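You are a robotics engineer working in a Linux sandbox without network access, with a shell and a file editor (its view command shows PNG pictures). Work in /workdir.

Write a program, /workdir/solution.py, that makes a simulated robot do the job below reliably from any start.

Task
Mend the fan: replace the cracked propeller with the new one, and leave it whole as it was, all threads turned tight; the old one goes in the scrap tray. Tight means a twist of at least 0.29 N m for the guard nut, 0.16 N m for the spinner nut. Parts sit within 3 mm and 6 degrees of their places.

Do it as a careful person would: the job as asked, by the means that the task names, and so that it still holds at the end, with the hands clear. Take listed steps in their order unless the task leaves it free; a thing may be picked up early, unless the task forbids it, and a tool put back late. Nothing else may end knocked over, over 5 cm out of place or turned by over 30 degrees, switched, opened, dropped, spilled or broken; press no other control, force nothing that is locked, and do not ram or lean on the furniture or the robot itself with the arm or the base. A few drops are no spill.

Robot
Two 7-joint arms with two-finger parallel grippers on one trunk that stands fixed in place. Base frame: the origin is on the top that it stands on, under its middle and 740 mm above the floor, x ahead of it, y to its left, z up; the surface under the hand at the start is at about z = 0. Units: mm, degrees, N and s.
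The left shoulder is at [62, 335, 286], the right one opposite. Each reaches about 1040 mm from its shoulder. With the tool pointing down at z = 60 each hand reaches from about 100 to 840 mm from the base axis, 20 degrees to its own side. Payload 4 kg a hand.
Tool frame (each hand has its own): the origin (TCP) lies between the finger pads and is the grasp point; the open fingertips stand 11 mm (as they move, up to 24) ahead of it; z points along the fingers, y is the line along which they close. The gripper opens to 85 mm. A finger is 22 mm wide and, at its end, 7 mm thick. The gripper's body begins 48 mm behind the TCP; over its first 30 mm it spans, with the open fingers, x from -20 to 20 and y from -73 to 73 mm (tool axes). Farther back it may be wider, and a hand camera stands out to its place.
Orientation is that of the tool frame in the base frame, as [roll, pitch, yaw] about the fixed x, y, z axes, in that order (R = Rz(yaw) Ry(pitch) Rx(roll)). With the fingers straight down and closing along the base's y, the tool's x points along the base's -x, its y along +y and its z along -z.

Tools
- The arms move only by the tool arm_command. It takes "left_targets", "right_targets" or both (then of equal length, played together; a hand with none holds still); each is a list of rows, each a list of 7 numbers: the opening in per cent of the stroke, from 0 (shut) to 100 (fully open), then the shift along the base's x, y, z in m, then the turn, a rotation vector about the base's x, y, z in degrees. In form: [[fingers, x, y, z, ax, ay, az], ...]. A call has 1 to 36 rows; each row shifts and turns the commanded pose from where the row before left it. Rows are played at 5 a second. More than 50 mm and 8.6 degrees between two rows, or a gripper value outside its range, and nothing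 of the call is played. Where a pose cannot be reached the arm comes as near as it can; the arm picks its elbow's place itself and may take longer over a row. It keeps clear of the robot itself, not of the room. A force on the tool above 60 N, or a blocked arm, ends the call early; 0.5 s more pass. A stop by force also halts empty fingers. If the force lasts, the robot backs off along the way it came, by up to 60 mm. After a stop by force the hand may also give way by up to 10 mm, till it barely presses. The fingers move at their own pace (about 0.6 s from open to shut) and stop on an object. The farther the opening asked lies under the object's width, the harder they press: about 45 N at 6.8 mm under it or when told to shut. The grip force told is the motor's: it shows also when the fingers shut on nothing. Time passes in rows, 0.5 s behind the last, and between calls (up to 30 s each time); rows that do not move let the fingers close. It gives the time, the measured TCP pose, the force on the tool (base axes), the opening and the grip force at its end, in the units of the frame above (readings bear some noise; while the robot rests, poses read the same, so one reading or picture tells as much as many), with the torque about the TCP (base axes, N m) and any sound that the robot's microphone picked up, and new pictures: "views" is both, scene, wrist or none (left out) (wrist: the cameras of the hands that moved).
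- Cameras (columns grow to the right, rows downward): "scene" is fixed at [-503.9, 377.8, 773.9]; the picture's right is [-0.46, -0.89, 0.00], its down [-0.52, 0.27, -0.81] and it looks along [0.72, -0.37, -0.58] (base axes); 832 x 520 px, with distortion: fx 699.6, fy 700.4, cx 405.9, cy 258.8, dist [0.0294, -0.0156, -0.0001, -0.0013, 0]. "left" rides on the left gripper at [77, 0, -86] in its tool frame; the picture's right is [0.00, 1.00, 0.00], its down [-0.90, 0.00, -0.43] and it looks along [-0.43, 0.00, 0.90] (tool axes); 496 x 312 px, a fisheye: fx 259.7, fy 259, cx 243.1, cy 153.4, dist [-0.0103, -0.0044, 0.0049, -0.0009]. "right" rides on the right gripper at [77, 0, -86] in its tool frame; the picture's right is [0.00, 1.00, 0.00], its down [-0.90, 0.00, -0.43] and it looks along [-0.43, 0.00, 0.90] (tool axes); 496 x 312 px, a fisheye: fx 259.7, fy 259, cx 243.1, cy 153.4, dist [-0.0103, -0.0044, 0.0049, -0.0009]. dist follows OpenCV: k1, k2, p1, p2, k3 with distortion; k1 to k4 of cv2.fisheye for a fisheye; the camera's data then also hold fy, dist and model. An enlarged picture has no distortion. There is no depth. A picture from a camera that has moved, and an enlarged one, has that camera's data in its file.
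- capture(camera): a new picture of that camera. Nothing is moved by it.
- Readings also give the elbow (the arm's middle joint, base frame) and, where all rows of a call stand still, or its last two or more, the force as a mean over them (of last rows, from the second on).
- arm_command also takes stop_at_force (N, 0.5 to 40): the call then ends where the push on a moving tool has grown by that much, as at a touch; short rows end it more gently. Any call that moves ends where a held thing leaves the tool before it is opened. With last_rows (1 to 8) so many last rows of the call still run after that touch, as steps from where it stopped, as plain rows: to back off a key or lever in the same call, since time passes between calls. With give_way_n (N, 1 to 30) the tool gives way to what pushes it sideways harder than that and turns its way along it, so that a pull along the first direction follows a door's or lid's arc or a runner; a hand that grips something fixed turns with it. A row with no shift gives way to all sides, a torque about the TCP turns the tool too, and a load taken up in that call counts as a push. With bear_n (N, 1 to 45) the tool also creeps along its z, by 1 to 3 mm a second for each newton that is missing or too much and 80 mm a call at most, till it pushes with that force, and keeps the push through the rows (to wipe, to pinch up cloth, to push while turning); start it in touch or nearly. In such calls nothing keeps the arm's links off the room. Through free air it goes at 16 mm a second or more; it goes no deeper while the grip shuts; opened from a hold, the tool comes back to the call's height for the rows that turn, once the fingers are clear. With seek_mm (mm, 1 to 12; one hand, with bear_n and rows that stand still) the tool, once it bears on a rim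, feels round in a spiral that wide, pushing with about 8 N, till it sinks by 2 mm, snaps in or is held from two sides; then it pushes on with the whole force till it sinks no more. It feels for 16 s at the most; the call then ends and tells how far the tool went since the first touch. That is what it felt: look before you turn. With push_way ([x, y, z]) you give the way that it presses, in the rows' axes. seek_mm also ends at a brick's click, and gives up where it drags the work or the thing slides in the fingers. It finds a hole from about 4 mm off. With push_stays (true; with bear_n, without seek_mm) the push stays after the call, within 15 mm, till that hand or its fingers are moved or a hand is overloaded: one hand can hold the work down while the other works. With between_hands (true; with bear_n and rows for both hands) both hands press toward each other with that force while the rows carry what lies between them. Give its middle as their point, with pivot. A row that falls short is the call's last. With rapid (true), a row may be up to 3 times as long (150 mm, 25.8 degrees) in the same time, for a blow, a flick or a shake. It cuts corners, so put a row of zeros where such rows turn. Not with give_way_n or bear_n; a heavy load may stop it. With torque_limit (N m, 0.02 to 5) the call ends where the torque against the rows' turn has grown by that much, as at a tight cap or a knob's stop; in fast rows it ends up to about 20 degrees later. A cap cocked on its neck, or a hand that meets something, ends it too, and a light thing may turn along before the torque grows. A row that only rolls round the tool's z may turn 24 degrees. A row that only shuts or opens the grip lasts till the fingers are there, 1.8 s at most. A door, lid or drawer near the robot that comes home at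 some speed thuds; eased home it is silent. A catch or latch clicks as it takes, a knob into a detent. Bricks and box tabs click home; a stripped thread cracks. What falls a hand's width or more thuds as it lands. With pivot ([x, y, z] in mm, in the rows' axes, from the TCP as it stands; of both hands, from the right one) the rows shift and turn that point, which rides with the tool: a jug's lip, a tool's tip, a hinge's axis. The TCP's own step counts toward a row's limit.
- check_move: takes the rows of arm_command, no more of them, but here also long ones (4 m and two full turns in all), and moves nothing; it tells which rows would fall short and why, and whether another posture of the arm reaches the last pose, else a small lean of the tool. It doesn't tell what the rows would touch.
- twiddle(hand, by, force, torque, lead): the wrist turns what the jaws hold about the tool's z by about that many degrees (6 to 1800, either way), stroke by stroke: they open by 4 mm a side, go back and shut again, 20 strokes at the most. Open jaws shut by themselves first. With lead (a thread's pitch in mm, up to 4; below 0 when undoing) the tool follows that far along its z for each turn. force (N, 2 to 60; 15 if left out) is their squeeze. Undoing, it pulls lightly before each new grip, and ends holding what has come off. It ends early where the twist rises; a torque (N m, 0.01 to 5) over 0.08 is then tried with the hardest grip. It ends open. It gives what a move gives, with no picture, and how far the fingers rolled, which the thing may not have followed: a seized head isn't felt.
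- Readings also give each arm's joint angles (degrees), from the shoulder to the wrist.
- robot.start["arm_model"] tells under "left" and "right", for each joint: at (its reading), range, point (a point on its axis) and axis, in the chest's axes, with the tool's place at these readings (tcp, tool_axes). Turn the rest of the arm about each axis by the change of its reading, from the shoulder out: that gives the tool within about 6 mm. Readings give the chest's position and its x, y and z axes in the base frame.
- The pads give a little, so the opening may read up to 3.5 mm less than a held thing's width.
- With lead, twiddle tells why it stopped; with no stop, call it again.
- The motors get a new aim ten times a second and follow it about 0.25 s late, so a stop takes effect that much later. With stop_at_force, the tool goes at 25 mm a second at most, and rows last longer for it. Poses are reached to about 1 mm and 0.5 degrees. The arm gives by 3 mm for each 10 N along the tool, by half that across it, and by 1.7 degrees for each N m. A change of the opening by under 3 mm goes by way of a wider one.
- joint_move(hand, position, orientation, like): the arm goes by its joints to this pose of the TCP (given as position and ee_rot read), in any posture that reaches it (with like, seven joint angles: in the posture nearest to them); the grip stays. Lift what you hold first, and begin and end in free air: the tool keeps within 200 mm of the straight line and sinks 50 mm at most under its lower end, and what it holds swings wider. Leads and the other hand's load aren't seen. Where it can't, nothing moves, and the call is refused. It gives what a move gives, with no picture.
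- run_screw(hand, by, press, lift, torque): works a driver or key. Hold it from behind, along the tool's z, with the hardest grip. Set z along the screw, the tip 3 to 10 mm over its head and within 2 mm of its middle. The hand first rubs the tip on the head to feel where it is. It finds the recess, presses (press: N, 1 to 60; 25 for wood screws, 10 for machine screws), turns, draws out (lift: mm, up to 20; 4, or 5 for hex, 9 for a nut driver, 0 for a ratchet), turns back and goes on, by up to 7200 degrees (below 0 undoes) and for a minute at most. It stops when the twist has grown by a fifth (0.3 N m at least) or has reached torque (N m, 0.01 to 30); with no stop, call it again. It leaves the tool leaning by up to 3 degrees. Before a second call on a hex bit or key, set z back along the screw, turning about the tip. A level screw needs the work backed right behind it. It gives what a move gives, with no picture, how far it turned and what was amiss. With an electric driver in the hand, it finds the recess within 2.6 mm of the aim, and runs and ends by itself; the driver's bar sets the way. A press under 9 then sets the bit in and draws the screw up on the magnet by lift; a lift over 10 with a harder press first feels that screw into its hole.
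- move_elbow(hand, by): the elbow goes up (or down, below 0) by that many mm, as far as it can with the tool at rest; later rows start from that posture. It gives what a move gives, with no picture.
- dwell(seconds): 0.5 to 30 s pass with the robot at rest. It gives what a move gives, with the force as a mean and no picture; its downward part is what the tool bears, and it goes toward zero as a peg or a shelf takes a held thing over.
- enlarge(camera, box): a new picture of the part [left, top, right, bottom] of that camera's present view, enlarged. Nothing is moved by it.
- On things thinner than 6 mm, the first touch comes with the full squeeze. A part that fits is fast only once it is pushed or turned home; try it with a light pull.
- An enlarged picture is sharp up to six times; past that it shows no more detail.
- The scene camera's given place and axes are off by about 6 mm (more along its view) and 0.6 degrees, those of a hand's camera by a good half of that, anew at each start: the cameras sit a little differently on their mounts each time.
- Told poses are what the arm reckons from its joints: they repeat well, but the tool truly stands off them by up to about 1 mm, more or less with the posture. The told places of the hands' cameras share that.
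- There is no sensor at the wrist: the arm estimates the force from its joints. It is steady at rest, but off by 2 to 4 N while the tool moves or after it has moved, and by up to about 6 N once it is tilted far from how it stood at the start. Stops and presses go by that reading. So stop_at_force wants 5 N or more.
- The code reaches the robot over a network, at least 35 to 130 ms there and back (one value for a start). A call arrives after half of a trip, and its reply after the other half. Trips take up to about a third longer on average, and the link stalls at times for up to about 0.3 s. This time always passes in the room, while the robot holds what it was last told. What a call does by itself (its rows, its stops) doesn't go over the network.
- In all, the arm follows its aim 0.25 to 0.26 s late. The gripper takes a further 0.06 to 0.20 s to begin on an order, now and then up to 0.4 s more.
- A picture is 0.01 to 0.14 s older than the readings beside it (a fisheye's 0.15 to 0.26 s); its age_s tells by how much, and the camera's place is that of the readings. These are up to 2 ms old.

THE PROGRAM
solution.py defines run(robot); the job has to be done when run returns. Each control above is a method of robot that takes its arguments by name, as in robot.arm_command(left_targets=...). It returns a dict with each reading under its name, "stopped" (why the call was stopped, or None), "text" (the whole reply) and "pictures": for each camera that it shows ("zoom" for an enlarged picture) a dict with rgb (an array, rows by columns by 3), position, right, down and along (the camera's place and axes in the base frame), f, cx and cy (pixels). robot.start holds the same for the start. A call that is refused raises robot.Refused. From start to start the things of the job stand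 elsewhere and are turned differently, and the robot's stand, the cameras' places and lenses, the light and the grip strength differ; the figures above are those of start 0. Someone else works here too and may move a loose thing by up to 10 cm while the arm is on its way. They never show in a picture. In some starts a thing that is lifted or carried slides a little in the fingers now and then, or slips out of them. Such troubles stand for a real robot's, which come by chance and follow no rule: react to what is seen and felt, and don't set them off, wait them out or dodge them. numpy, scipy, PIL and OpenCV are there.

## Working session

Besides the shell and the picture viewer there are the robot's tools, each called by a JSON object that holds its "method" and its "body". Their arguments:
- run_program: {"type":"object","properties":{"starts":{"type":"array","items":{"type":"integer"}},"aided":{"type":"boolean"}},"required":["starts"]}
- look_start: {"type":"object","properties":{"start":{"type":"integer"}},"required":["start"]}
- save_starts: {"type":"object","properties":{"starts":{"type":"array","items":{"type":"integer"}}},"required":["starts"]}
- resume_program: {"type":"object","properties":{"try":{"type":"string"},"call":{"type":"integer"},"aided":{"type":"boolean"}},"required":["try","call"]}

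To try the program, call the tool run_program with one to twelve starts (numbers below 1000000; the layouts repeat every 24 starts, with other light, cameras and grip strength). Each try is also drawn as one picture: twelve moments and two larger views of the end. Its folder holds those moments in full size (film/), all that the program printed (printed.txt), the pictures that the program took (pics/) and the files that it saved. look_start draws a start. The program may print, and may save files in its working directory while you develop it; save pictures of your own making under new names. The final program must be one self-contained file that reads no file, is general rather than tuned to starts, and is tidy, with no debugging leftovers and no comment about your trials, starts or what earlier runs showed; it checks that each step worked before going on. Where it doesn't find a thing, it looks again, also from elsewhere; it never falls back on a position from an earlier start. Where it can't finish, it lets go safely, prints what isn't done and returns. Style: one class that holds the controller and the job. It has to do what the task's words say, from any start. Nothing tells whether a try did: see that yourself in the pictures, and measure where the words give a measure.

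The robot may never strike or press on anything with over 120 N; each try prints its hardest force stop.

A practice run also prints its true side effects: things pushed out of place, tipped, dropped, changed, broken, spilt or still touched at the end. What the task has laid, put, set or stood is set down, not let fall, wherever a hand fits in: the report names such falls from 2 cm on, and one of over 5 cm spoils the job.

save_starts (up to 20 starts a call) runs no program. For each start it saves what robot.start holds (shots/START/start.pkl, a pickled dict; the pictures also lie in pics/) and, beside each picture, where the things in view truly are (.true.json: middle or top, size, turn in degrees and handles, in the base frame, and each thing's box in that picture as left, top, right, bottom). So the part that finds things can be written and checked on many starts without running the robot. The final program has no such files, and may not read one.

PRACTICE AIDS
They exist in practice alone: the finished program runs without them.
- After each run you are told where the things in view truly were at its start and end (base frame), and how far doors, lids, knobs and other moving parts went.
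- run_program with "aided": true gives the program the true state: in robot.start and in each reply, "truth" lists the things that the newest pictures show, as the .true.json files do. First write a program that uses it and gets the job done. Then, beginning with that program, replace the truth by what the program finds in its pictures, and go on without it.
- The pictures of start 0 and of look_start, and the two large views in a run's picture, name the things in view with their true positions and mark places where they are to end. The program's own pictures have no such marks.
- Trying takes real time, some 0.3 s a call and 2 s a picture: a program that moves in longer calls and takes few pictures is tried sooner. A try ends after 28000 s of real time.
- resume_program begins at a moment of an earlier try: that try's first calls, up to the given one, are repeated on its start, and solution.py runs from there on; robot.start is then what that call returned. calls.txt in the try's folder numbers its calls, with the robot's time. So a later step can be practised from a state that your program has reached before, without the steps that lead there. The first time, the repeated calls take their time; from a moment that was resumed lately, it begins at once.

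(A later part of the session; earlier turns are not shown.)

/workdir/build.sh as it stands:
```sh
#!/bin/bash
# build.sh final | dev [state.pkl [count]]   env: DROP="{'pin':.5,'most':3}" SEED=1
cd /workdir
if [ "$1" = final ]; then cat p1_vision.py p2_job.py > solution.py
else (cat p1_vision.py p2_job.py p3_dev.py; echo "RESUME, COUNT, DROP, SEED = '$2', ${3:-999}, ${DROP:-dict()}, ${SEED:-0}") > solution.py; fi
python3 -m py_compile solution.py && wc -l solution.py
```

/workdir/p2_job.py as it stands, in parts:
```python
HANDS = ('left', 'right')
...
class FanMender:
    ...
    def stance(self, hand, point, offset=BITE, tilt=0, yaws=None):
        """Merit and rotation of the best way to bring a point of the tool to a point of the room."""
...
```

```bash
cd /workdir && sed -n 421,800p p2_job.py
```

```text
                 for _, first in sightings]
        self.fan = np.median(max(votes, key=len), axis=0)
        self.main = max(HANDS, key=lambda hand: norm(self.fan - BASE[hand]))
        self.map_table()

    def gauge(self, hand):
        """Looks at the fan from three sides, which places it and trues the hand's camera."""
        bearing = heading(self.fan - BASE[hand]) + 7 * self.setbacks[self.doing]
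        self.gap[hand] = 85
        self.fly(hand, at(self.fan, 330), down(bearing))
        pics = [self.look(hand)]
        axis = find_knob(pics[0], self.fan, 60)
        if axis is None:
            raise RuntimeError('the knob of the guard is not in sight')
        self.views.append(pics[0])
        self.bare |= bare_table(pics[0], TABLE)
        self.move(hand, at(axis, 225))
        for side in (-1, 1):
            rotation = self.stance(hand, at(axis, 205), yaws=bearing + side * np.array([50, 65, 80]))[1]
            self.swing(hand, at(axis, 225), rotation)
            pics.append(self.look(hand))
        fit = calibrate(pics, axis)
        if fit is None:
            raise RuntimeError('the views of the fan do not agree')
        self.fault[hand], self.axis[hand], self.lugs[hand] = fit
        self.fan = self.axis[hand]

    def find_loose_things(self):
        for name in ('tray', 'new propeller'):
            found = [xy for view in self.views for xy in self.sightings(view, name, np.array((200, 0)), 750)]
            self.where[name] = (min(found, key=lambda xy: sum(norm(xy - other) for other in found))
                                if found else self.search(name, self.fan))
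        self.map_table()

    def lookouts(self, first):
        """A place, and then the rest of the table: (hand, place, two poses from which it can look at that)."""
        places = [self.fan + 170 * unit(bearing) for bearing in range(-150, 151, 60)]
        places += [BASE[hand] + radius * unit(bearing * SIDE[hand]) for hand in HANDS
                   for radius, bearing in ((220, 0), (430, 0), (440, -40), (240, 65), (420, 35), (200, -100))]
        offsets = [np.zeros(2), *(radius * unit(bearing) for radius in (55, 110, 170) for bearing in range(0, 360, 60))]
        for xy in [first, *sorted(places, key=lambda xy: norm(xy - first))]:
            posts = []
            for hand, offset in product(HANDS, offsets):
                outwards = xy + offset - BASE[hand]
                yaws = heading(outwards) + np.arange(-90, 91, 45)
                merit, rotation = self.stance(hand, at(xy + offset, 200), yaws=yaws)
                if merit > -8 and norm(outwards) > 180:
                    posts.append((min(merit, 10) - norm(offset) / 8 - abs(norm(outwards) - 400) / 20, hand,
                                  (at(xy + offset, 330), down(yaw_of(rotation), 6))))
            for (_, hand, pose), (_, same, second) in combinations(sorted(posts, key=lambda post: -post[0]), 2):
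                if hand == same and norm(pose[0] - second[0] + pose[1].apply(CAMERA) - second[1].apply(CAMERA)) > 130:
                    yield hand, xy, (pose, second)
                    break

    def look_out(self, hand, pose):
        """Takes an empty hand to a pose high over the table; False if it does not get there."""
        self.gap[hand] = 85
        try:
            if abs(self.readings[hand + '_joint angles'][2]) > 70:
                self.rest(hand)
            self.rise(hand)
            self.fly(hand, *pose)
        except RuntimeError:
            return False
        return True

    def sightings(self, pic, name, near, reach, level=0):
        """Places at which a picture shows a thing upright on a level, the nearest first; notes the tray's bearing."""
        z = level + (0 if name == 'tray' else part(name).mark)
        if name == 'tray':
            found = []
            for quality, xy, turn in find_tray(pic, near, reach):
                if quality > 0.88:
                    found.append(xy)
                    self.turn[name] = turn
        elif name in COLOURS and reach > 50:
            found = [xy for quality, xy, _ in find_propellers(pic, near, reach, COLOURS[name], level) if quality > 0.6]
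        elif name in (*COLOURS, 'washer'):
            found = find_bores(pic, near, reach, z, 'pale' if name == 'washer' else 'warm')
        elif name == 'dome':
            found = find_round(pic, near, reach, KNOB_RADIUS, z, 'orange')
        elif name == 'spinner nut':
            found = find_round(pic, near, reach, NUT_RADIUS, z, 'red')
        else:
            others = [xy for other, xy in self.where.items() if other != name and other in PINS]
            found = [xy for xy in find_round(pic, near, reach, PIN_RADIUS, z, 'orange')
                     if nearest(others, xy, 10) is None]
        return sorted((xy for xy in found if norm(xy - near) <= reach), key=lambda xy: norm(xy - near))

    def search(self, name, first):
        """Place of the tray or of a propeller that lies flat."""
        for hand, xy, poses in self.lookouts(first):
            if self.look_out(hand, poses[0]):
                for found in self.sightings(self.look(hand, at(xy, 0), 300), name, xy, 350):
                    return found
        raise RuntimeError(f'the {name} is not in sight')

    def find_closely(self, hand, name, xy, level=0, reach=25):
        """Axis of the upright part that stands under the hand, or None."""
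        pic = self.look(hand, at(xy, level + part(name).mark), 45)
        return next(iter(self.sightings(pic, name, xy, reach, level)), None)

    # Holding things

    def check_load(self, hand):
        load = self.load[hand]
        if load and self.width(hand) < 2:
            self.release(hand)
            self.astray.add(load.name)
            self.grip(hand, load.gap)
            raise RuntimeError(f'the {load.name} slipped from the fingers')

    def lose(self, name, xy):
        """Notes that a part is not on the fan as it should be."""
        self.built.remove(name)
        self.where[name] = xy
        self.astray.add(name)

    def close_on(self, hand, name, foot, width, tilt=0):
        """Shuts the fingers on a part whose foot is at that point, and notes how it is held.

        With no width to expect, the part is taken anyhow and may hang lower than its foot.
        """
        gap = self.gap[hand]
        with suppress(RuntimeError):  # a part that shifts between the pads ends the call; the width tells the rest
            self.grip(hand, 0)
        if not (width - 3 < self.width(hand) < width + 5 if width else self.width(hand) > 4):
            self.grip(hand, gap)
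            raise RuntimeError(f'the fingers did not shut on the {name}')
        position, rotation = self.pose(hand)
        self.load[hand] = SimpleNamespace(
            name=name, gap=gap, tilt=tilt, roll=0, sag=0 if width else 10 + part(name).radius / 2,
            turn=self.turn.get(name, 0) - yaw_of(rotation), foot=rotation.inv().apply(foot - position) * (1, 0, 1))

    def foot(self, hand):
        position, rotation = self.pose(hand)
        return position + rotation.apply(self.load[hand].foot)

    def release(self, hand):
        """Notes where the load is left."""
        load = self.load[hand]
        self.where[load.name] = self.foot(hand)[:2]
        self.turn[load.name] = yaw_of(self.pose(hand)[1]) + load.turn
        self.load[hand] = None

    def let_go(self, hand):
        """Opens the fingers and draws them back."""
        gap = self.load[hand].gap
        self.release(hand)
        self.grip(hand, gap)
        position, rotation = self.aim[hand]
        self.move(hand, position - rotation.apply((0, 0, 45)), step=15)

    def reach_for(self, hand, name, foot, rotation, tilt=0):
        """Comes down on an upright part from just above it and takes hold."""
        size = part(name)
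        position = foot + (size.bite + abs(tilt) / 8) * UP - rotation.apply(BITE)
        self.settle(hand, position + (size.top - size.bite + 14) * UP, rotation)
        if self.lower(hand, position[2]) > 2.5:
            raise RuntimeError(f'the fingers met something above the {name}')
        self.settle(hand, position, rotation)
        self.close_on(hand, name, foot, size.width, tilt)

    def lift(self, hand, by):
        self.move(hand, self.aim[hand][0] + by * UP, step=5)

    def choose(self, name, places, hands=HANDS, tilts=(0, -8, -15, -22)):
        """The hand and the tilt of the tool that serve best for an upright part at all the places."""
        options = []
        for hand in hands:
            for tilt in tilts:
                merits = [self.stance(hand, foot + part(name).bite * UP, tilt=tilt)[0] for foot in places]
                far = max(norm(foot[:2] - BASE[hand]) for foot in places)
                felt = (hand, name) in self.seats
                if min(merits) > CRAMPED:
                    options.append((min(merits) - 2 * abs(tilt) - far / 10 + 40 * felt, hand, tilt))
        if not options:
            raise RuntimeError(f'no hand can reach the {name}')
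        return max(options)[1:]

    def square_up(self, hand, xy, rotation):
        """A rotation near the given one that brings the pads onto flats of the knob; off them, the dome creeps round."""
        lugs = find_lugs(self.look(hand), xy, 4)
        if lugs is None:
            raise RuntimeError('the lugs of the dome do not show')
        self.turn['dome'] += wrap(lugs - self.turn['dome'], 90)
        return Rot.from_euler('z', wrap(lugs - yaw_of(rotation), KNOB_FACET), degrees=True) * rotation

    def pick_up(self, name, goal, hands=HANDS, tilts=(0, -8, -15, -22)):
        """Picks an upright part off the table for a goal; returns the hand that has it."""
        size, xy = part(name), self.where[name]
        self.astray.add(name)
        hand, tilt = self.choose(name, [at(xy, 0), goal], hands, tilts)
        rotation = self.stance(hand, at(xy, size.bite), tilt=tilt)[1]
        self.gap[hand] = size.gap
        self.fly(hand, at(xy, size.bite + 45) - rotation.apply(BITE), rotation)
        seen = self.find_closely(hand, name, xy)
        if seen is not None and norm(seen - xy) > 4:
            self.move(hand, self.aim[hand][0] + at(seen - xy, 0))
            xy = self.where[name] = seen
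            seen = self.find_closely(hand, name, xy)
        if seen is None or norm(seen - xy) > 4:
            raise RuntimeError(f'the {name} does not stand where it did')
        foot = at(seen, 0) + rotation.apply(self.bias.get((hand, name), np.zeros(3)))
        if name == 'dome':
            rotation = self.square_up(hand, seen, rotation)
        self.reach_for(hand, name, foot, rotation, tilt)
        self.astray.remove(name)
        self.lift(hand, 12)
        return hand

    def put_down(self, hand, spot=None, level=0):
        """Sets the load down at a place, or else on a free patch of the table."""
        load = self.load[hand]
        if spot is None:
            spot = self.free_spot(hand, load.name, self.foot(hand)[:2], load.tilt, load.sag > 0)[1]
        rotation = None if spot is None else self.stance(hand, at(spot, level), load.foot, load.tilt)[1]
        if rotation is None:
            load.tilt = 0
            raise RuntimeError(f'there is no place for the {load.name}')
        rotation = rotation * Rot.from_euler('x', load.roll, degrees=True)
        position = at(spot, level) - rotation.apply(load.foot)
        self.fly(hand, position + ((45 if level else 22) + load.sag) * UP, rotation)
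        self.move(hand, self.aim[hand][0] + at(position - self.pose(hand)[0], 0))
        if self.lower(hand, position[2] - 8 - load.sag, 12 if load.sag else 6) > 20 + 2 * load.sag:
            self.bare &= ~self.near(spot, part(load.name).radius + 30)
            raise RuntimeError(f'something is in the way of the {load.name}')
        self.let_go(hand)
        foot = self.where[load.name]
        seen = None if load.sag else self.find_closely(hand, load.name, foot, level)
        if seen is None:
            self.astray.add(load.name)
        elif norm(seen - foot) < 3:
            self.bias[hand, load.name] = rotation.inv().apply(at(foot - seen, 0))

    def abandon(self, hand):
        """Lets go of the load where it is, once it bears on whatever lies under it."""
        self.lower(hand, 15, 10)
        self.let_go(hand)

    def fit(self, hand, foot, rotation):
        """Lowers the load into its seat, feeling for the way in if it lands on a rim."""
        load = self.load[hand]
        size, snaps = part(load.name), load.name in PINS
        force, beyond = (18, 12) if snaps else (6, 3)
        position = foot - rotation.apply(load.foot)
        above = position + (size.entry + 8) * UP

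        def pushed_home():
            short = self.lower(hand, position[2] - beyond, force) - beyond
            return 'snap' in self.heard if snaps else short < size.play

        self.fly(hand, above, rotation)
        for _ in range(3):
            self.settle(hand, above, rotation)
            self.heard = ''
            if pushed_home():
                return
            self.follow(hand, [self.aim[hand]] * 2, bear_n=force + 4, seek_mm=6)
            if pushed_home():
                return
        self.settle(hand, above, rotation)
        raise RuntimeError(f'the {load.name} does not go into its place')

    # Taking the fan apart

    def pin_place(self, name):
        reckoned = self.axis[self.main] + PIN_CIRCLE * unit(self.lugs[self.main] + 90 * PINS.index(name))
        return self.seats.get((self.main, name), reckoned)

    def pin_stance(self, name):
        """Place of a pin in the fan, and the tool's rotation and tilt there: the fingers shut along the rim."""
        hand, xy = self.main, self.pin_place(name)
        bearing = self.lugs[hand] + 90 * PINS.index(name)
        options = [(*self.stance(hand, at(xy, 117), BITE, tilt, (bearing, bearing + 180)), tilt)
                   for tilt in (0, -12, 12)]
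        merit, rotation, tilt = max(options, key=lambda option: min(option[0], -8) - abs(option[2]) / 4)
        if rotation is None:
            raise RuntimeError(f'the {hand} hand cannot reach the hole of {name}')
        return xy, rotation, tilt

    def take_hold(self, name, hand, tilt=0):
        """Grips a part that sits in the fan."""
        size = part(name)
        if name in PINS:
            xy, rotation, tilt = self.pin_stance(name)
        else:
            xy = self.axis[hand]
            rotation = self.stance(hand, at(xy, size.seat + size.bite), tilt=tilt)[1]
        self.gap[hand] = size.gap
        self.fly(hand, at(xy, max(size.seat + size.top, 130) + 25) - rotation.apply(BITE), rotation)
        if name in PINS:
            seen = self.find_closely(hand, name, xy, size.seat, 8)
            xy = xy if seen is None else seen
        try:
            self.reach_for(hand, name, at(xy, size.seat), rotation, tilt)
        except RuntimeError:
            if name in self.built and self.setbacks[self.doing] % 2:
                self.lose(name, xy)
            raise
        self.seats.setdefault((hand, name), self.foot(hand)[:2])

    def twiddle(self, hand, name, **arguments):
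        """Turns the nut between the fingers; returns why that stopped, if it did."""
        self.load[hand] = None
        reply = self.call('twiddle', hand=hand, force=30, **arguments)
        self.aim[hand], self.gap[hand] = self.pose(hand), min(self.width(hand), 85)
        if name in self.built and self.width(hand) < part(name).width - 4:
            self.lose(name, self.fan)
            raise RuntimeError(f'the {name} is no longer between the fingers')
        return reply['stopped'] or ''

    def unscrew(self, hand, name):
        """Turns the nut till it comes off. The turning also tells where the axis truly is."""
        load, (position, rotation), felt = self.load[hand], self.pose(hand), []
        for turns in range(2, 20, 2):
            stop = self.twiddle(hand, name, by=-720, lead=-THREADS[name][0])
            felt.append(self.pose(hand)[0][:2])
            self.axis[hand] = self.seats[hand, name] = np.mean(felt, axis=0)
            if 'come off' in stop:
                self.gap[hand], self.load[hand] = 0, load
                load.foot[0] = 0
                return
            self.swing(hand, at(self.axis[hand], position[2] + min(turns, 5) - 1), rotation)
        raise RuntimeError(f'the {name} does not come off')

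    def take_off(self, name):
        """Takes the topmost part off the fan and sets it down; the cracked propeller goes in the tray."""
        hand, tilt, size = self.main, 0, part(name)
        if name == 'old propeller':
            self.where['tray'] = self.search('tray', self.where['tray'])
            hand, tilt = self.choose(name, [at(self.fan, size.seat), at(self.where['tray'], TRAY_FLOOR)])
        elif size.radius > 50:
            hand = max(HANDS, key=lambda hand: self.free_spot(hand, name, self.fan)[0])
            hand, tilt = self.choose(name, [at(self.fan, size.seat)], [hand])
            self.turn[name] = self.lugs[hand]
        self.take_hold(name, hand, tilt)
        if name in THREADS:
            self.tight.discard(name)
            self.unscrew(hand, name)
        self.built = [other for other in self.built if other != name]
        self.astray.discard(name)
        self.lift(hand, size.entry + 8)
        if name == 'old propeller':
            self.put_down(hand, self.where['tray'], TRAY_FLOOR)
        else:
            self.put_down(hand)

    def scrap(self):
        """Makes sure that the cracked propeller lies in the tray; one that fell in is laid down afresh."""
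        name = 'old propeller'
        self.where['tray'] = self.search('tray', self.where['tray'])
        self.where[name] = self.search(name, self.where[name])
        fell = self.last_found.pop(name, None) is not None and not self.setbacks[self.doing]
        self.scrapped = norm(self.where[name] - self.where['tray']) < 30 and not fell
        if not self.scrapped:
            self.put_down(self.pick_up(name, at(self.where['tray'], TRAY_FLOOR)), self.where['tray'], TRAY_FLOOR)

    # Building it up

    def tighten(self, name):
        """Turns a nut on till its twist reaches the torque."""
        hand, (lead, torque) = self.main, THREADS[name]
        if not self.load[hand]:
            self.take_hold(name, hand)
        rotation = self.aim[hand][1]
        for _ in range(12):
            if 'torque asked' in self.twiddle(hand, name, by=360, lead=lead, torque=torque):
                self.move(hand, at(self.axis[hand], 185), step=15)
                self.tight.add(name)
                return
            self.swing(hand, at(self.axis[hand], self.pose(hand)[0][2]), rotation)
        raise RuntimeError(f'the {name} does not come tight')

    def dome_stance(self, hand, foot):
        """The tool's rotation that brings the lugs of the held dome over the holes, each over its own if it can."""
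        load = self.load[hand]
        options = [(*self.stance(hand, foot, load.foot, load.tilt, [self.lugs[hand] - load.turn + quarter]), quarter)
                   for quarter in (0, 90, 180, 270)]
        return max(options, key=lambda option: option[0] + 25 * (option[2] == 0))[1]
```

```bash
cd /workdir && sed -n 801,1144p p2_job.py; cat p3_dev.py
```

```text
    def put_on(self, name):
        """Takes a part from the table to its place in the fan."""
        size = part(name)
        if name in PINS:
            xy, rotation, tilt = self.pin_stance(name)
            hand = self.pick_up(name, at(xy, size.seat), [self.main], [tilt])
        else:
            hand = self.pick_up(name, at(self.fan, size.seat))
            load, xy = self.load[hand], self.seats.get((hand, name), self.axis[hand])
            rotation = (self.dome_stance(hand, at(xy, size.seat)) if name == 'dome' else
                        self.stance(hand, at(xy, size.seat), load.foot, load.tilt)[1])
        self.fit(hand, at(xy, size.seat), rotation)
        self.built.append(name)
        if name in THREADS and hand == self.main:
            del self.where[name]
            self.tighten(name)
        else:
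            self.let_go(hand)
            del self.where[name]
        if name == 'dome' and not self.dome_seated(hand):
            self.lose(name, self.fan)
            raise RuntimeError('the dome has missed its seat')

    def dome_seated(self, hand):
        """Whether the dome, seen from above, sits in the middle with its lugs over the holes."""
        self.gap[hand] = 85
        self.fly(hand, at(self.fan, 330), down(heading(self.fan - BASE[hand])))
        pic, axis = self.look(hand), self.axis[hand]
        return find_knob(pic, axis, 4) is not None and not stray_lugs(pic, axis, self.lugs[hand])

    def inspect(self):
        """Looks the finished fan and the tray over."""
        if not self.dome_seated(self.main):
            raise RuntimeError('the dome does not show in its place')
        self.scrapped, self.inspected = False, True

    # Parts that have slipped or been moved

    def marks(self, pic, name, near, reach, z):
        """Points on the level z at which a picture may show the middle of a part, however it lies."""
        if name in COLOURS:
            found = [xy for _, xy, _ in find_propellers(pic, near, reach, COLOURS[name], z - 13)]
        elif name == 'washer':
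            found = find_bores(pic, near, reach, z, 'pale')
        else:
            found = find_lumps(pic, near, reach, z, part(name).width, 'red' if name == 'spinner nut' else 'orange')
        return [at(xy, z) for xy in found]

    def in_tray(self, point):
        offset = point[:2] - self.where['tray']
        return all(abs(offset @ unit(self.turn['tray'] + side)) < TRAY_SIDE / 2 + 5 for side in (0, 90))

    def may_be(self, name, point):
        """Whether a thing seen at a point can be the part, rather than its like or something else."""
        others = [xy for other, xy in self.where.items()
                  if other not in (name, 'tray', *self.astray) and kind(other) == kind(name) and point[2] < 40]
        if name in PINS and point[2] > 105:
            others += [self.pin_place(pin) for pin in PINS if pin in self.built]
        lid = 128 if 'dome' in self.built else 118
        covered = self.built and norm(point[:2] - self.fan) < 90 and 50 < point[2] < lid
        blades = name in PINS and nearest(map(self.where.get, COLOURS), point[:2], 78) is not None
        if name == 'spinner nut' and self.in_tray(point):
            return False
        highest = 11 if blades else 220 if self.room_at(point[None])[0] > 0 else part(name).bite + 8
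        return -12 < point[2] < highest and not covered and nearest(others, point[:2], part(name).radius) is None

    def locate(self, name):
        """Looks for a part from two sides at a time: the hand that saw it and its middle, or None."""
        size = part(name)
        for hand, xy, poses in self.lookouts(self.where[name]):
            pics, rays = [], [[], []]
            for pose, seen in zip(poses, rays):
                if self.look_out(hand, pose):
                    pics.append(self.look(hand, at(xy, 40), 110 + size.radius))
                    seen += [(pics[-1]['position'], mark) for level in (0, 100)
                             for mark in self.marks(pics[-1], name, xy, 170, level + size.bite)]
                if not seen:
                    break
            crossings = [crossing(pair) for pair in product(*rays)]
            for point, miss in sorted(crossings, key=lambda crossed: crossed[1]):
                if miss < 1 + size.radius / 25 and self.may_be(name, point):
                    closer = [(pic['position'], mark) for pic in pics
                              for mark in self.marks(pic, name, point[:2], 5 + size.radius / 8, point[2])[:1]]
                    if len(closer) == 2 and self.may_be(name, crossing(closer)[0]):
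                        return hand, crossing(closer)[0]
        return None

    def look_down(self, hand, point):
        """A close picture of a point, from straight above if the hand can get there."""
        merit, rotation = self.stance(hand, at(point, 300), CAMERA, 12)
        if merit > -8:
            self.look_out(hand, (at(point, 420) - rotation.apply(CAMERA), rotation))
        return self.look(hand, point, 45)

    def grasp_for(self, name, point, yaws, tilts, turn=0):
        """The best way to get at a stray part with the tool at one of the tilts, the first if it can.

        A turn is added to the tilt for setting it down; that brings up its side towards the hand's camera.
        """
        best = SimpleNamespace(merit=-np.inf, liking=-np.inf)
        for hand, tilt in product(HANDS, tilts):
            aim, last = at(point, point[2] if point[2] > 25 else 10 + abs(tilt) / 10), np.clip(tilt + turn, -42, 52)
            merit, rotation = self.stance(hand, aim, BITE, tilt, yaws)
            far = norm(point[:2] - BASE[hand])
            liking = merit - abs(tilt - tilts[0]) / 2 - far / 40
            if liking > best.liking and far < 640 and self.free_spot(hand, name, point[:2], last, True)[1] is not None:
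                best = SimpleNamespace(merit=merit, liking=liking, hand=hand, aim=aim, rotation=rotation,
                                       tilt=tilt, last=last)
        return best

    def fetch(self, name, point, ways):
        """Takes a part as it lies, in the first of the ways that leaves room, and sets it down in the open.

        Where there seems to be no room, the hand feels its way down from above everything.
        """
        size = part(name)
        grasp = max((self.grasp_for(name, point, *way) for way in ways), key=lambda grasp: min(grasp.merit, -8))
        if grasp.merit == -np.inf:
            raise RuntimeError(f'no hand can reach the {name}')
        hand, way, doubt = grasp.hand, grasp.rotation.apply(UP), 12 + size.radius / 3
        back = 35 + doubt + min(2 * abs(grasp.tilt), 50)
        start = grasp.aim - (BITE[2] + back) * way
        trail = [at(start, self.cruise(hand)) if grasp.merit < CRAMPED else start]
        self.gap[hand] = 1.25 * size.gap
        self.rise(hand)
        self.fly(hand, trail[0], grasp.rotation)
        try:
            if grasp.merit < CRAMPED:
                if self.lower(hand, start[2]) > 5:
                    raise RuntimeError(f'the hand met something high over the {name}')
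                trail.append(start)
            self.settle(hand, start, grasp.rotation)
            short = self.advance(hand, way, back + min(doubt, 22))
            if short > doubt + 30:
                raise RuntimeError(f'the hand met something on its way to the {name}')
            if short > 1:
                self.move(hand, self.aim[hand][0] - 1.5 * way)
            bite = self.pose(hand)[0] + BITE[2] * way
            downwards = (grasp.rotation * down(0, grasp.last).inv()).apply(-UP)
            self.close_on(hand, name, bite + min(size.bite, bite[2]) * downwards, 0, grasp.last)
        finally:
            for position in reversed(trail):
                self.move(hand, position, step=10)
        self.put_down(hand)
        self.setbacks[self.doing] += 1  # so that a part that will not stand up is given up in the end

    def drag(self, name, hub, blade):
        """Bears on a propeller's handiest blade with shut fingers and draws it to where its hub has more room."""
        points = [at(hub + BLADE_MIDDLE * unit(blade + third), 20) for third in (0, 120, 240)]
        merit, rotation, hand, point = max(
            ((*self.stance(hand, point), hand, point) for hand, point in product(HANDS, points)), key=lambda way: way[0])
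        if merit < CRAMPED:
            raise RuntimeError(f'no hand can reach a blade of the {name}')
        position = point - rotation.apply(BITE)
        shifts = [at(DRAG * unit(heading(point[:2] - hub) + aside), 0) for aside in range(-90, 91, 15)]
        shift = max(shifts, key=lambda shift: self.stance(hand, at(hub, 20) + shift)[0]
                    + 2 * min(self.clearance(position + shift, rotation), 0))
        self.gap[hand] = 0
        self.rise(hand)
        self.fly(hand, position + 30 * UP, rotation)
        if self.lower(hand, FINGERTIP) > 25:
            raise RuntimeError(f'the hand met something on its way to the {name}')
        self.move(hand, self.aim[hand][0] + shift, step=5, bear_n=8, stop_at_force=20)
        self.lift(hand, 30)
        self.where[name] = hub + shift[:2]
        self.setbacks[self.doing] += 1

    def take_by_shank(self, name, hand, tip, head, side):
        """Picks up a lying pin with its head towards the hand's camera (side 1) or away from it (-1)."""
        offset, rotation = LYING_PIN * (side, 1, 1), down(head + 90 - 90 * side)
        self.gap[hand] = PARTS['pin'].gap
        self.fly(hand, at(tip, 70) - rotation.apply(offset), rotation)
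        found = find_lying_pins(self.look(hand, at(tip + 14 * unit(head), 6), 50), tip, 15, 5)
        if not found:
            raise RuntimeError(f'the {name} does not lie where it did')
        tip, rotation = at(found[0][0], 0), down(found[0][1] + 90 - 90 * side)
        position = tip - rotation.apply(offset)
        self.settle(hand, position + 22 * UP, rotation)
        short = self.lower(hand, position[2])
        raised = (short + 1) * UP * (short > 2)
        self.settle(hand, position + raised, rotation)
        self.close_on(hand, name, tip + raised, SHANK_WIDTH)
        self.lift(hand, 15)

    def hand_over(self, giver, offset, offered, taking):
        """Holds a part out, its foot at that offset from the tool, and has the other hand take it by its top."""
        taker, name, along = OTHER[giver], self.load[giver].name, taking.apply(UP)
        size, position = part(name), MEETING - offered.apply(offset)
        self.rest(taker)
        self.rest(giver)
        self.swing(giver, position, offered)
        self.settle(giver, position, offered)
        foot = MEETING + at(self.axis[taker] - self.axis[giver], 0)
        position = foot - size.bite * along - taking.apply(BITE)
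        self.gap[taker] = size.gap + 6
        self.swing(taker, position - 70 * along, taking)
        try:
            self.settle(taker, position - 20 * along, taking)
            self.move(taker, self.aim[taker][0] + 20 * along, step=10)
            self.close_on(taker, name, foot, size.width)
        except RuntimeError:
            self.move(taker, position - 70 * along)
            raise
        self.let_go(giver)
        self.astray.discard(name)
        self.rest(giver)
        self.rest(taker)
        return taker

    def stand_up(self, name, giver, side):
        """Passes a pin that is held by its shank to the other hand, which stands it up."""
        along, across = (np.array([0, sign * SIDE[giver], -1]) / np.sqrt(2) for sign in (1, -1))
        taker = self.hand_over(giver, LYING_PIN * (side, 1, 1) - PIN_RADIUS * UP,
                               frame(-side * along, across), frame((1, 0, 0), along))
        if self.width(taker) > PARTS['pin'].width + 1.4:  # it lay on its tip, and its head has jammed at that slant
            self.load[taker].roll = 17 * SIDE[giver]
            self.load[taker].foot[1] = 6 * SIDE[giver]
        self.put_down(taker)
        self.bias.pop((taker, name), None)

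    def turn_over(self, name):
        """Passes a propeller that lies on its face from hand to hand, and lays it down the right way up."""
        giver = self.pick_up(name, at(self.where[name], 0), tilts=[0])
        self.astray.add(name)
        self.put_down(self.hand_over(giver, self.load[giver].foot - part(name).top * UP,
                                     down(-90 * SIDE[giver], 90), down(90 * SIDE[giver], 90)))

    def recover(self, name):
        """Finds a stray part and takes it one step nearer to standing upright in the open.

        Where the exact way has already failed, the part is moved roughly to some other place.
        """
        size, sighting = part(name), self.locate(name)
        if sighting is None:
            if name in ('washer', 'spinner nut'):
                self.buried.add(name)
            self.setbacks[self.doing] += 1  # the whole table has been searched, which counts double
            raise RuntimeError(f'the {name} is not in sight')
        hand, point = sighting
        pic, level, doubt = self.look_down(hand, point), point[2] - size.bite, 4.5 + size.radius / 4
        lying = find_lying_pins(pic, point[:2], 30, point[2] - 3) if name in PINS else []
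        cap = find_cap(pic, point[:2], point[2]) if name == 'spinner nut' else None
        hollow = name == 'spinner nut' and find_bores(pic, point[:2], 10, point[2] + 8, 'red')
        fallen = hollow or cap is not None or (lying and point[2] < 17)
        upright = [] if fallen else self.sightings(pic, name, point[:2], doubt + 3, level)
        xy = upright[0] if upright else point[:2]
        point, fresh = at(xy, point[2]), norm(xy - self.last_found.get(name, (0, 0))) > 5
        self.where[name] = self.last_found[name] = xy
        self.buried.discard(name)
        seat = self.pin_place(name) if name in PINS else self.fan
        if fresh and norm(xy - seat) < 4 + size.radius / 10 and abs(level - size.seat - 2) < doubt:
            return self.take_off(name)
        if upright and abs(level) < doubt:
            pic = self.look(hand, point, 90) if name in COLOURS else pic
            if fresh and name == 'new propeller' and upside_down(pic, xy):
                return self.turn_over(name)
            if fresh:
                return self.astray.remove(name)
            if name in COLOURS and not self.in_tray(point) and self.setbacks[self.doing] % 3 < 2:
                for _, _, blade in find_propellers(pic, xy, 5, COLOURS[name]):
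                    return self.drag(name, xy, blade)
        if norm(xy - self.where['tray']) < 250:
            self.where['tray'] = self.search('tray', self.where['tray'])
        self.bare &= ~self.near(xy, 25)
        aside = (0, 25, -25, 90)[self.setbacks[self.doing] % 4] + np.array([0, 180])
        tipped = name != 'washer' and point[2] < 25 and (not upright or level < -doubt)
        ways = [(None, (60, 50), -98), (None, (-42, -35), 94)] * bool(tipped)
        if lying:
            tip, head = lying[0]
            merit, giver, side = max(
                (self.stance(hand, at(tip, 0), LYING_PIN, yaws=[head + 90 - 90 * side])[0], hand, side)
                for hand in HANDS for side in (1, -1))
            if fresh and fallen and merit > -10:
                self.take_by_shank(name, giver, tip, head, side)
                return self.stand_up(name, giver, side)
            point, ways = at(tip + 20 * unit(head), point[2]), [(head + aside, TILTS), (head + aside + 90, TILTS)]
        elif cap is not None:
            ways = [([cap + 180], (45, 60, 20, 0), -80), ([cap], (-42, -20, 0), 80), (cap + aside, TILTS)]
        elif size.radius > 50:
            outwards, ways = heading(xy - self.fan), []
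            if name == 'dome' and 75 < point[2] < 128 and norm(xy - self.fan) < 230:  # it leans on the fan
                lean = np.interp(point[2], (60, 88, 108), (0, 20, 42))
                tilts = np.array([lean, lean / 2, 0])
                ways = [([outwards + 180], tilts, -lean), ([outwards], -tilts, lean)]
            ways.append((outwards + aside, TILTS))
        return self.fetch(name, point, [*ways, (None, TILTS[self.setbacks[self.doing] % 4:])])

    # The job

    def next_step(self):
        """Title and method of what has to be done next, or None."""
        if self.fan is None:
            return 'find the fan', self.survey
        for hand in HANDS:
            if hand not in self.axis:
                return f'gauge the {hand} hand', partial(self.gauge, hand)
            if self.load[hand]:
                return f'set the {self.load[hand].name} down', partial(self.put_down, hand)
        if not {'tray', 'new propeller'} <= {*self.where, *self.built}:
            return 'find the tray and the new propeller', self.find_loose_things
        for name in sorted(self.astray - self.buried if self.built else self.astray):
            return f'recover the {name}', partial(self.recover, name)
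        if self.astray or self.built != WHOLE_FAN[:len(self.built)]:
            return f'take the {self.built[-1]} off', partial(self.take_off, self.built[-1])
        if not self.scrapped:
            return 'scrap the old propeller', self.scrap
        for name in THREADS:
            if name not in self.tight and name in ('guard nut', *self.built):
                return f'tighten the {name}', partial(self.tighten, name)
        if self.built != WHOLE_FAN:
            name = WHOLE_FAN[len(self.built)]
            return f'put the {name} on', partial(self.put_on, name)
        return None if self.inspected else ('look the fan over', self.inspect)

    def attempt(self, title, step):
        self.doing = title
        try:
            step()
        except (RuntimeError, self.robot.Refused) as setback:
            print(f'{title}: {setback}')
            self.setbacks[title] += 1

    def run(self):
        for _ in range(MOST_STEPS):
            step = self.next_step()
            if step is None or self.setbacks[step[0]] >= TRIES:
                break
            self.attempt(*step)
        step = self.next_step()
        for hand in HANDS:
            for means in (self.put_down, self.abandon):
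                if self.load[hand]:
                    self.attempt('let go', partial(means, hand))
            self.attempt('clear the hands', partial(self.rest, hand))
        if step is None:
            print('The fan is mended.')
        else:
            missing = ', '.join(name for name in WHOLE_FAN if name not in self.built) or 'nothing'
            print(f'Not done: {step[0]} and what follows. Not on the fan: {missing}.')


def run(robot):
    FanMender(robot).run()


# ---- development only ----
import pickle, traceback, sys, os, random
np.set_printoptions(precision=2, suppress=True, linewidth=200)
TRUE = {'pin': 'rim pin', 'dome': 'domed', 'washer': 'thrust', 'spinner nut': 'spinner', 'old propeller': 'cracked', 'new propeller': 'new pro'}
def things(r):
    T = r.get('truth'); T = T['things'] if isinstance(T, dict) else T
    return [t for t in T or [] if 'centre' in t]
def tline(T):
    return ' | '.join(f"{t['name'][:7]} {[int(v) for v in t['centre']]} {t['yaw']:.0f} t{t['tilt']}" for t in T)
class Dev(FanMender):
    def __init__(s, robot):
        s.f = open('log.txt', 'w'); s.n = 0; s.np = 0; s.t = 0; s.drops = 0; s.done = 0; s.title = ''; s.dropped = set()
        s.rng = random.Random(str(robot.start['left_position']) + str(SEED))
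        s.start_no = int(abs(robot.start['left_position'][0] * 10))
        if RESUME: s.robot = robot; s.readings = dict(robot.start)
        else: super().__init__(robot)
    def log(s, *a):
        print(*a, file=s.f, flush=True)
    def call(s, control, **k):
        s.n += 1
        full = [f.name for f in traceback.extract_stack()]
        st = [n for n in full if n not in ('call', 'follow', 'run', 'attempt', '<module>')][-4:]
        h = k.get('hand') or k.get('camera') or ('left' if 'left_targets' in k else 'right')
        drop = False
        if control == 'arm_command' and s.load[h] and full[-3] == 'fly' and 'recover' not in full and s.title not in s.dropped and len(k[h + '_targets']) > 2:
            s.dropped.add(s.title)
            if s.rng.random() < (DROP['p'] * (kind(s.load[h].name) == kind(DROP['cycle'][s.start_no % len(DROP['cycle'])])) if 'cycle' in DROP else DROP.get(kind(s.load[h].name), 0)) and s.drops < DROP.get('most', 9):
                rows = k[h + '_targets']; i = s.rng.randrange(len(rows) - 1)
                rows = (rows + [[0] * 7] * 9)[:i + 9]
                rows = [[min(100, (s.width(h) + 14) / .85) if i <= j < i + 4 else 0, *(row[1:] if j < i + 6 else [0] * 6)] for j, row in enumerate(rows)][:36]
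                k[h + '_targets'] = rows; drop = True; s.drops += 1
                s.log('##### dev drop of', s.load[h].name, 'row', i)
        try:
            r = super().call(control, **k)
        except Exception as e:
            s.log(s.n, control, 'REFUSED', e, st); raise
        if drop:
            r = super().call('arm_command', **{h + '_targets': [[0] * 7] * 4}); r['stopped'] = 'dev drop'; s.n += 1
        s.t = r.get('time_s', s.t)
        extra = [l for l in r['text'].split('\n') if not l.startswith(('stop', 'left_', 'right_', 'chest', 'time_s', 'left joints', 'right joints'))]
        opt = {a: b for a, b in k.items() if not a.endswith('targets') and a not in ('hand', 'camera', 'position', 'orientation', 'like')}
        if control in ('capture', 'enlarge'):
            s.np += 1
            s.log(s.n, control, h, '>'.join(st), 'pic', s.np)
            T = [t for t in things(r) if t['name'][:4] not in ('lowe', 'leaf', 'guar')]
            if T: s.log('      * ' + tline(T))
        else:
            L = s.readings
            s.log(s.n, f"t={s.t}", control[:7], h[0], '>'.join(st), opt or '', 'p', L[h + '_position'], 'r', L[h + '_ee_rot'], 'F', L[h + '_wrist_force'], 'w', L[h + '_gripper_width'], 'q', [round(q) for q in L[h + '_joint angles']], ('STOP ' + str(r['stopped'])[:150]) if r.get('stopped') else '', extra or '')
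            if s.load[h] and s.load[h].name != 'guard nut':
                name = s.load[h].name; p, R = s.pose(h)
                T = [t for t in things(r) if t['name'].startswith(TRUE.get(name) or TRUE[kind(name)])]
                if T:
                    t = min(T, key=lambda t: norm(t['centre'] - p))
                    s.log('      + held', R.inv().apply(t['centre'] - p).round(1), 'tilt', t['tilt'], 'at', t['centre'])
        return r
    def look(s, camera, point=None, half=None):
        pic = super().look(camera, point, half)
        meta = {k: v for k, v in pic.items() if k != 'rgb'}
        meta.update(point=point, half=half, pose=s.pose(camera) if camera != 'scene' else None)
        pickle.dump(meta, open(f'look{s.np:03d}.pkl', 'wb'))
        cv2.imwrite(f'look{s.np:03d}.png', pic['rgb'][..., ::-1])
        return pic
    def next_step(s):
        if s.done >= COUNT: return None
        step = super().next_step()
        cycle = DROP.get('cycle')
        if cycle and step:
            name = cycle[s.start_no % len(cycle)]
            after = {'dome': 'spinner nut', 'spinner nut': 'washer', 'washer': 'old propeller', 'pin': 'dome'}.get(name)
            if s.drops >= DROP.get('most', 9) and not s.astray and not any(s.load.values()): return None
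            if name == 'pin' and s.built[-1] in ('dome', *PINS[:3]) and not s.astray and not any(s.load.values()) and step[0].startswith('take'):
                if s.built[-1] == 'dome': s.up = True
                if getattr(s, 'up', False):
                    pin = PINS[len(s.built) - 4]; s.dropped = set(); return f'put the {pin} on', partial(s.put_on, pin)
            elif name == 'pin' and s.built[-1] == 'pin 4': s.up = False
            elif step[0] == f'take the {after} off' and not s.astray:
                s.dropped = set(); return f'put the {name} on', partial(s.put_on, name)
            elif name == 'propeller' and step[0] == 'put the washer on':
                s.dropped = set(); return 'take the new propeller off', partial(s.take_off, 'new propeller')
        return step
    def attempt(s, title, step):
        s.log('=====', title, 'wall', round(os.times().elapsed) % 100000, 't', s.t, 'call', s.n)
        s.title = title; s.done += 1
        st = {k: v for k, v in s.__dict__.items() if k not in ('robot', 'f', 'views', 'done', 'rng')}
        st['views'] = []
        pickle.dump(st, open(f'state{s.n:04d}.pkl', 'wb'))
        def logged():
            try: step()
            except (RuntimeError, s.robot.Refused) as e:
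                s.log('!!!!!', e); raise
        return super().attempt(title, logged)
    def gauge(s, hand):
        super().gauge(hand); s.log('   fit', s.fault[hand], s.axis[hand], s.lugs[hand])
    def put_down(s, hand, *a, **k):
        n = s.load[hand].name
        super().put_down(hand, *a, **k); s.log('   put', n, s.where[n], 'bias', s.bias.get((hand, n)), 'astray', s.astray)
    def close_on(s, hand, name, foot, width, tilt=0):
        super().close_on(hand, name, foot, width, tilt); s.log('   load', name, s.load[hand].foot, 'foot', foot)
    def locate(s, name):
        r = super().locate(name); s.log('   located', name, r); return r
    def choose(s, name, places, *a):
        hand, tilt = super().choose(name, places, *a)
        s.log('   chose', hand, tilt, [round(s.stance(hand, foot + part(name).bite * UP, tilt=tilt)[0]) for foot in places]); return hand, tilt
def run(robot):
    d = Dev(robot)
    if RESUME:
        st = pickle.load(open(RESUME, 'rb')); now = d.readings
        d.__dict__.update(st); d.readings = now
    try:
        d.run()
    except Exception:
        d.log(traceback.format_exc()); print(traceback.format_exc()[-600:])
    print('calls', d.n, 'pics', d.np, 't', d.t, 'dev drops', d.drops)
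```

```bash
cd /workdir && python3 - <<'E'
s=open('p2_job.py').read()
s=s.replace('''"""A rotation near the given one that brings the pads onto flats of the knob; off them, the dome creeps round."""''','''"""A rotation near the given one that brings the pads onto flats of the knob, where it cannot creep round."""''')
s=s.replace('''        merit, rotation, hand, point = max(
            ((*self.stance(hand, point), hand, point) for hand, point in product(HANDS, points)), key=lambda way: way[0])
''','''        ways = [(*self.stance(hand, point), hand, point) for hand, point in product(HANDS, points)]
        merit, rotation, hand, point = max(ways, key=lambda way: way[0])
''')
open('p2_job.py','w').write(s)
E
awk 'length>120 {print FILENAME": "FNR": "length}' p1_vision.py p2_job.py; ./build.sh final; python3 -m pyflakes solution.py 2>&1 | head; python3 - <<'E'
import re,ast
s=open('/workdir/solution.py').read()
t=ast.parse(s)
names=set()
for n in ast.walk(t):
    if isinstance(n,(ast.FunctionDef,)): names.add(n.name)
for n in t.body:
    if isinstance(n,ast.Assign):
        for x in ast.walk(n.targets[0]):
            if isinstance(x,ast.Name): names.add(x.id)
for n in sorted(names):
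    if len(re.findall(r'\b'+n+r'\b',s))<2: print('unused',n)
E
./build.sh dev; cp p1_vision.py p1_v6.py; cp p2_job.py p2_v6.py
```

```text
1532 solution.py
python3.13: No module named pyflakes
unused __init__
1649 solution.py
```

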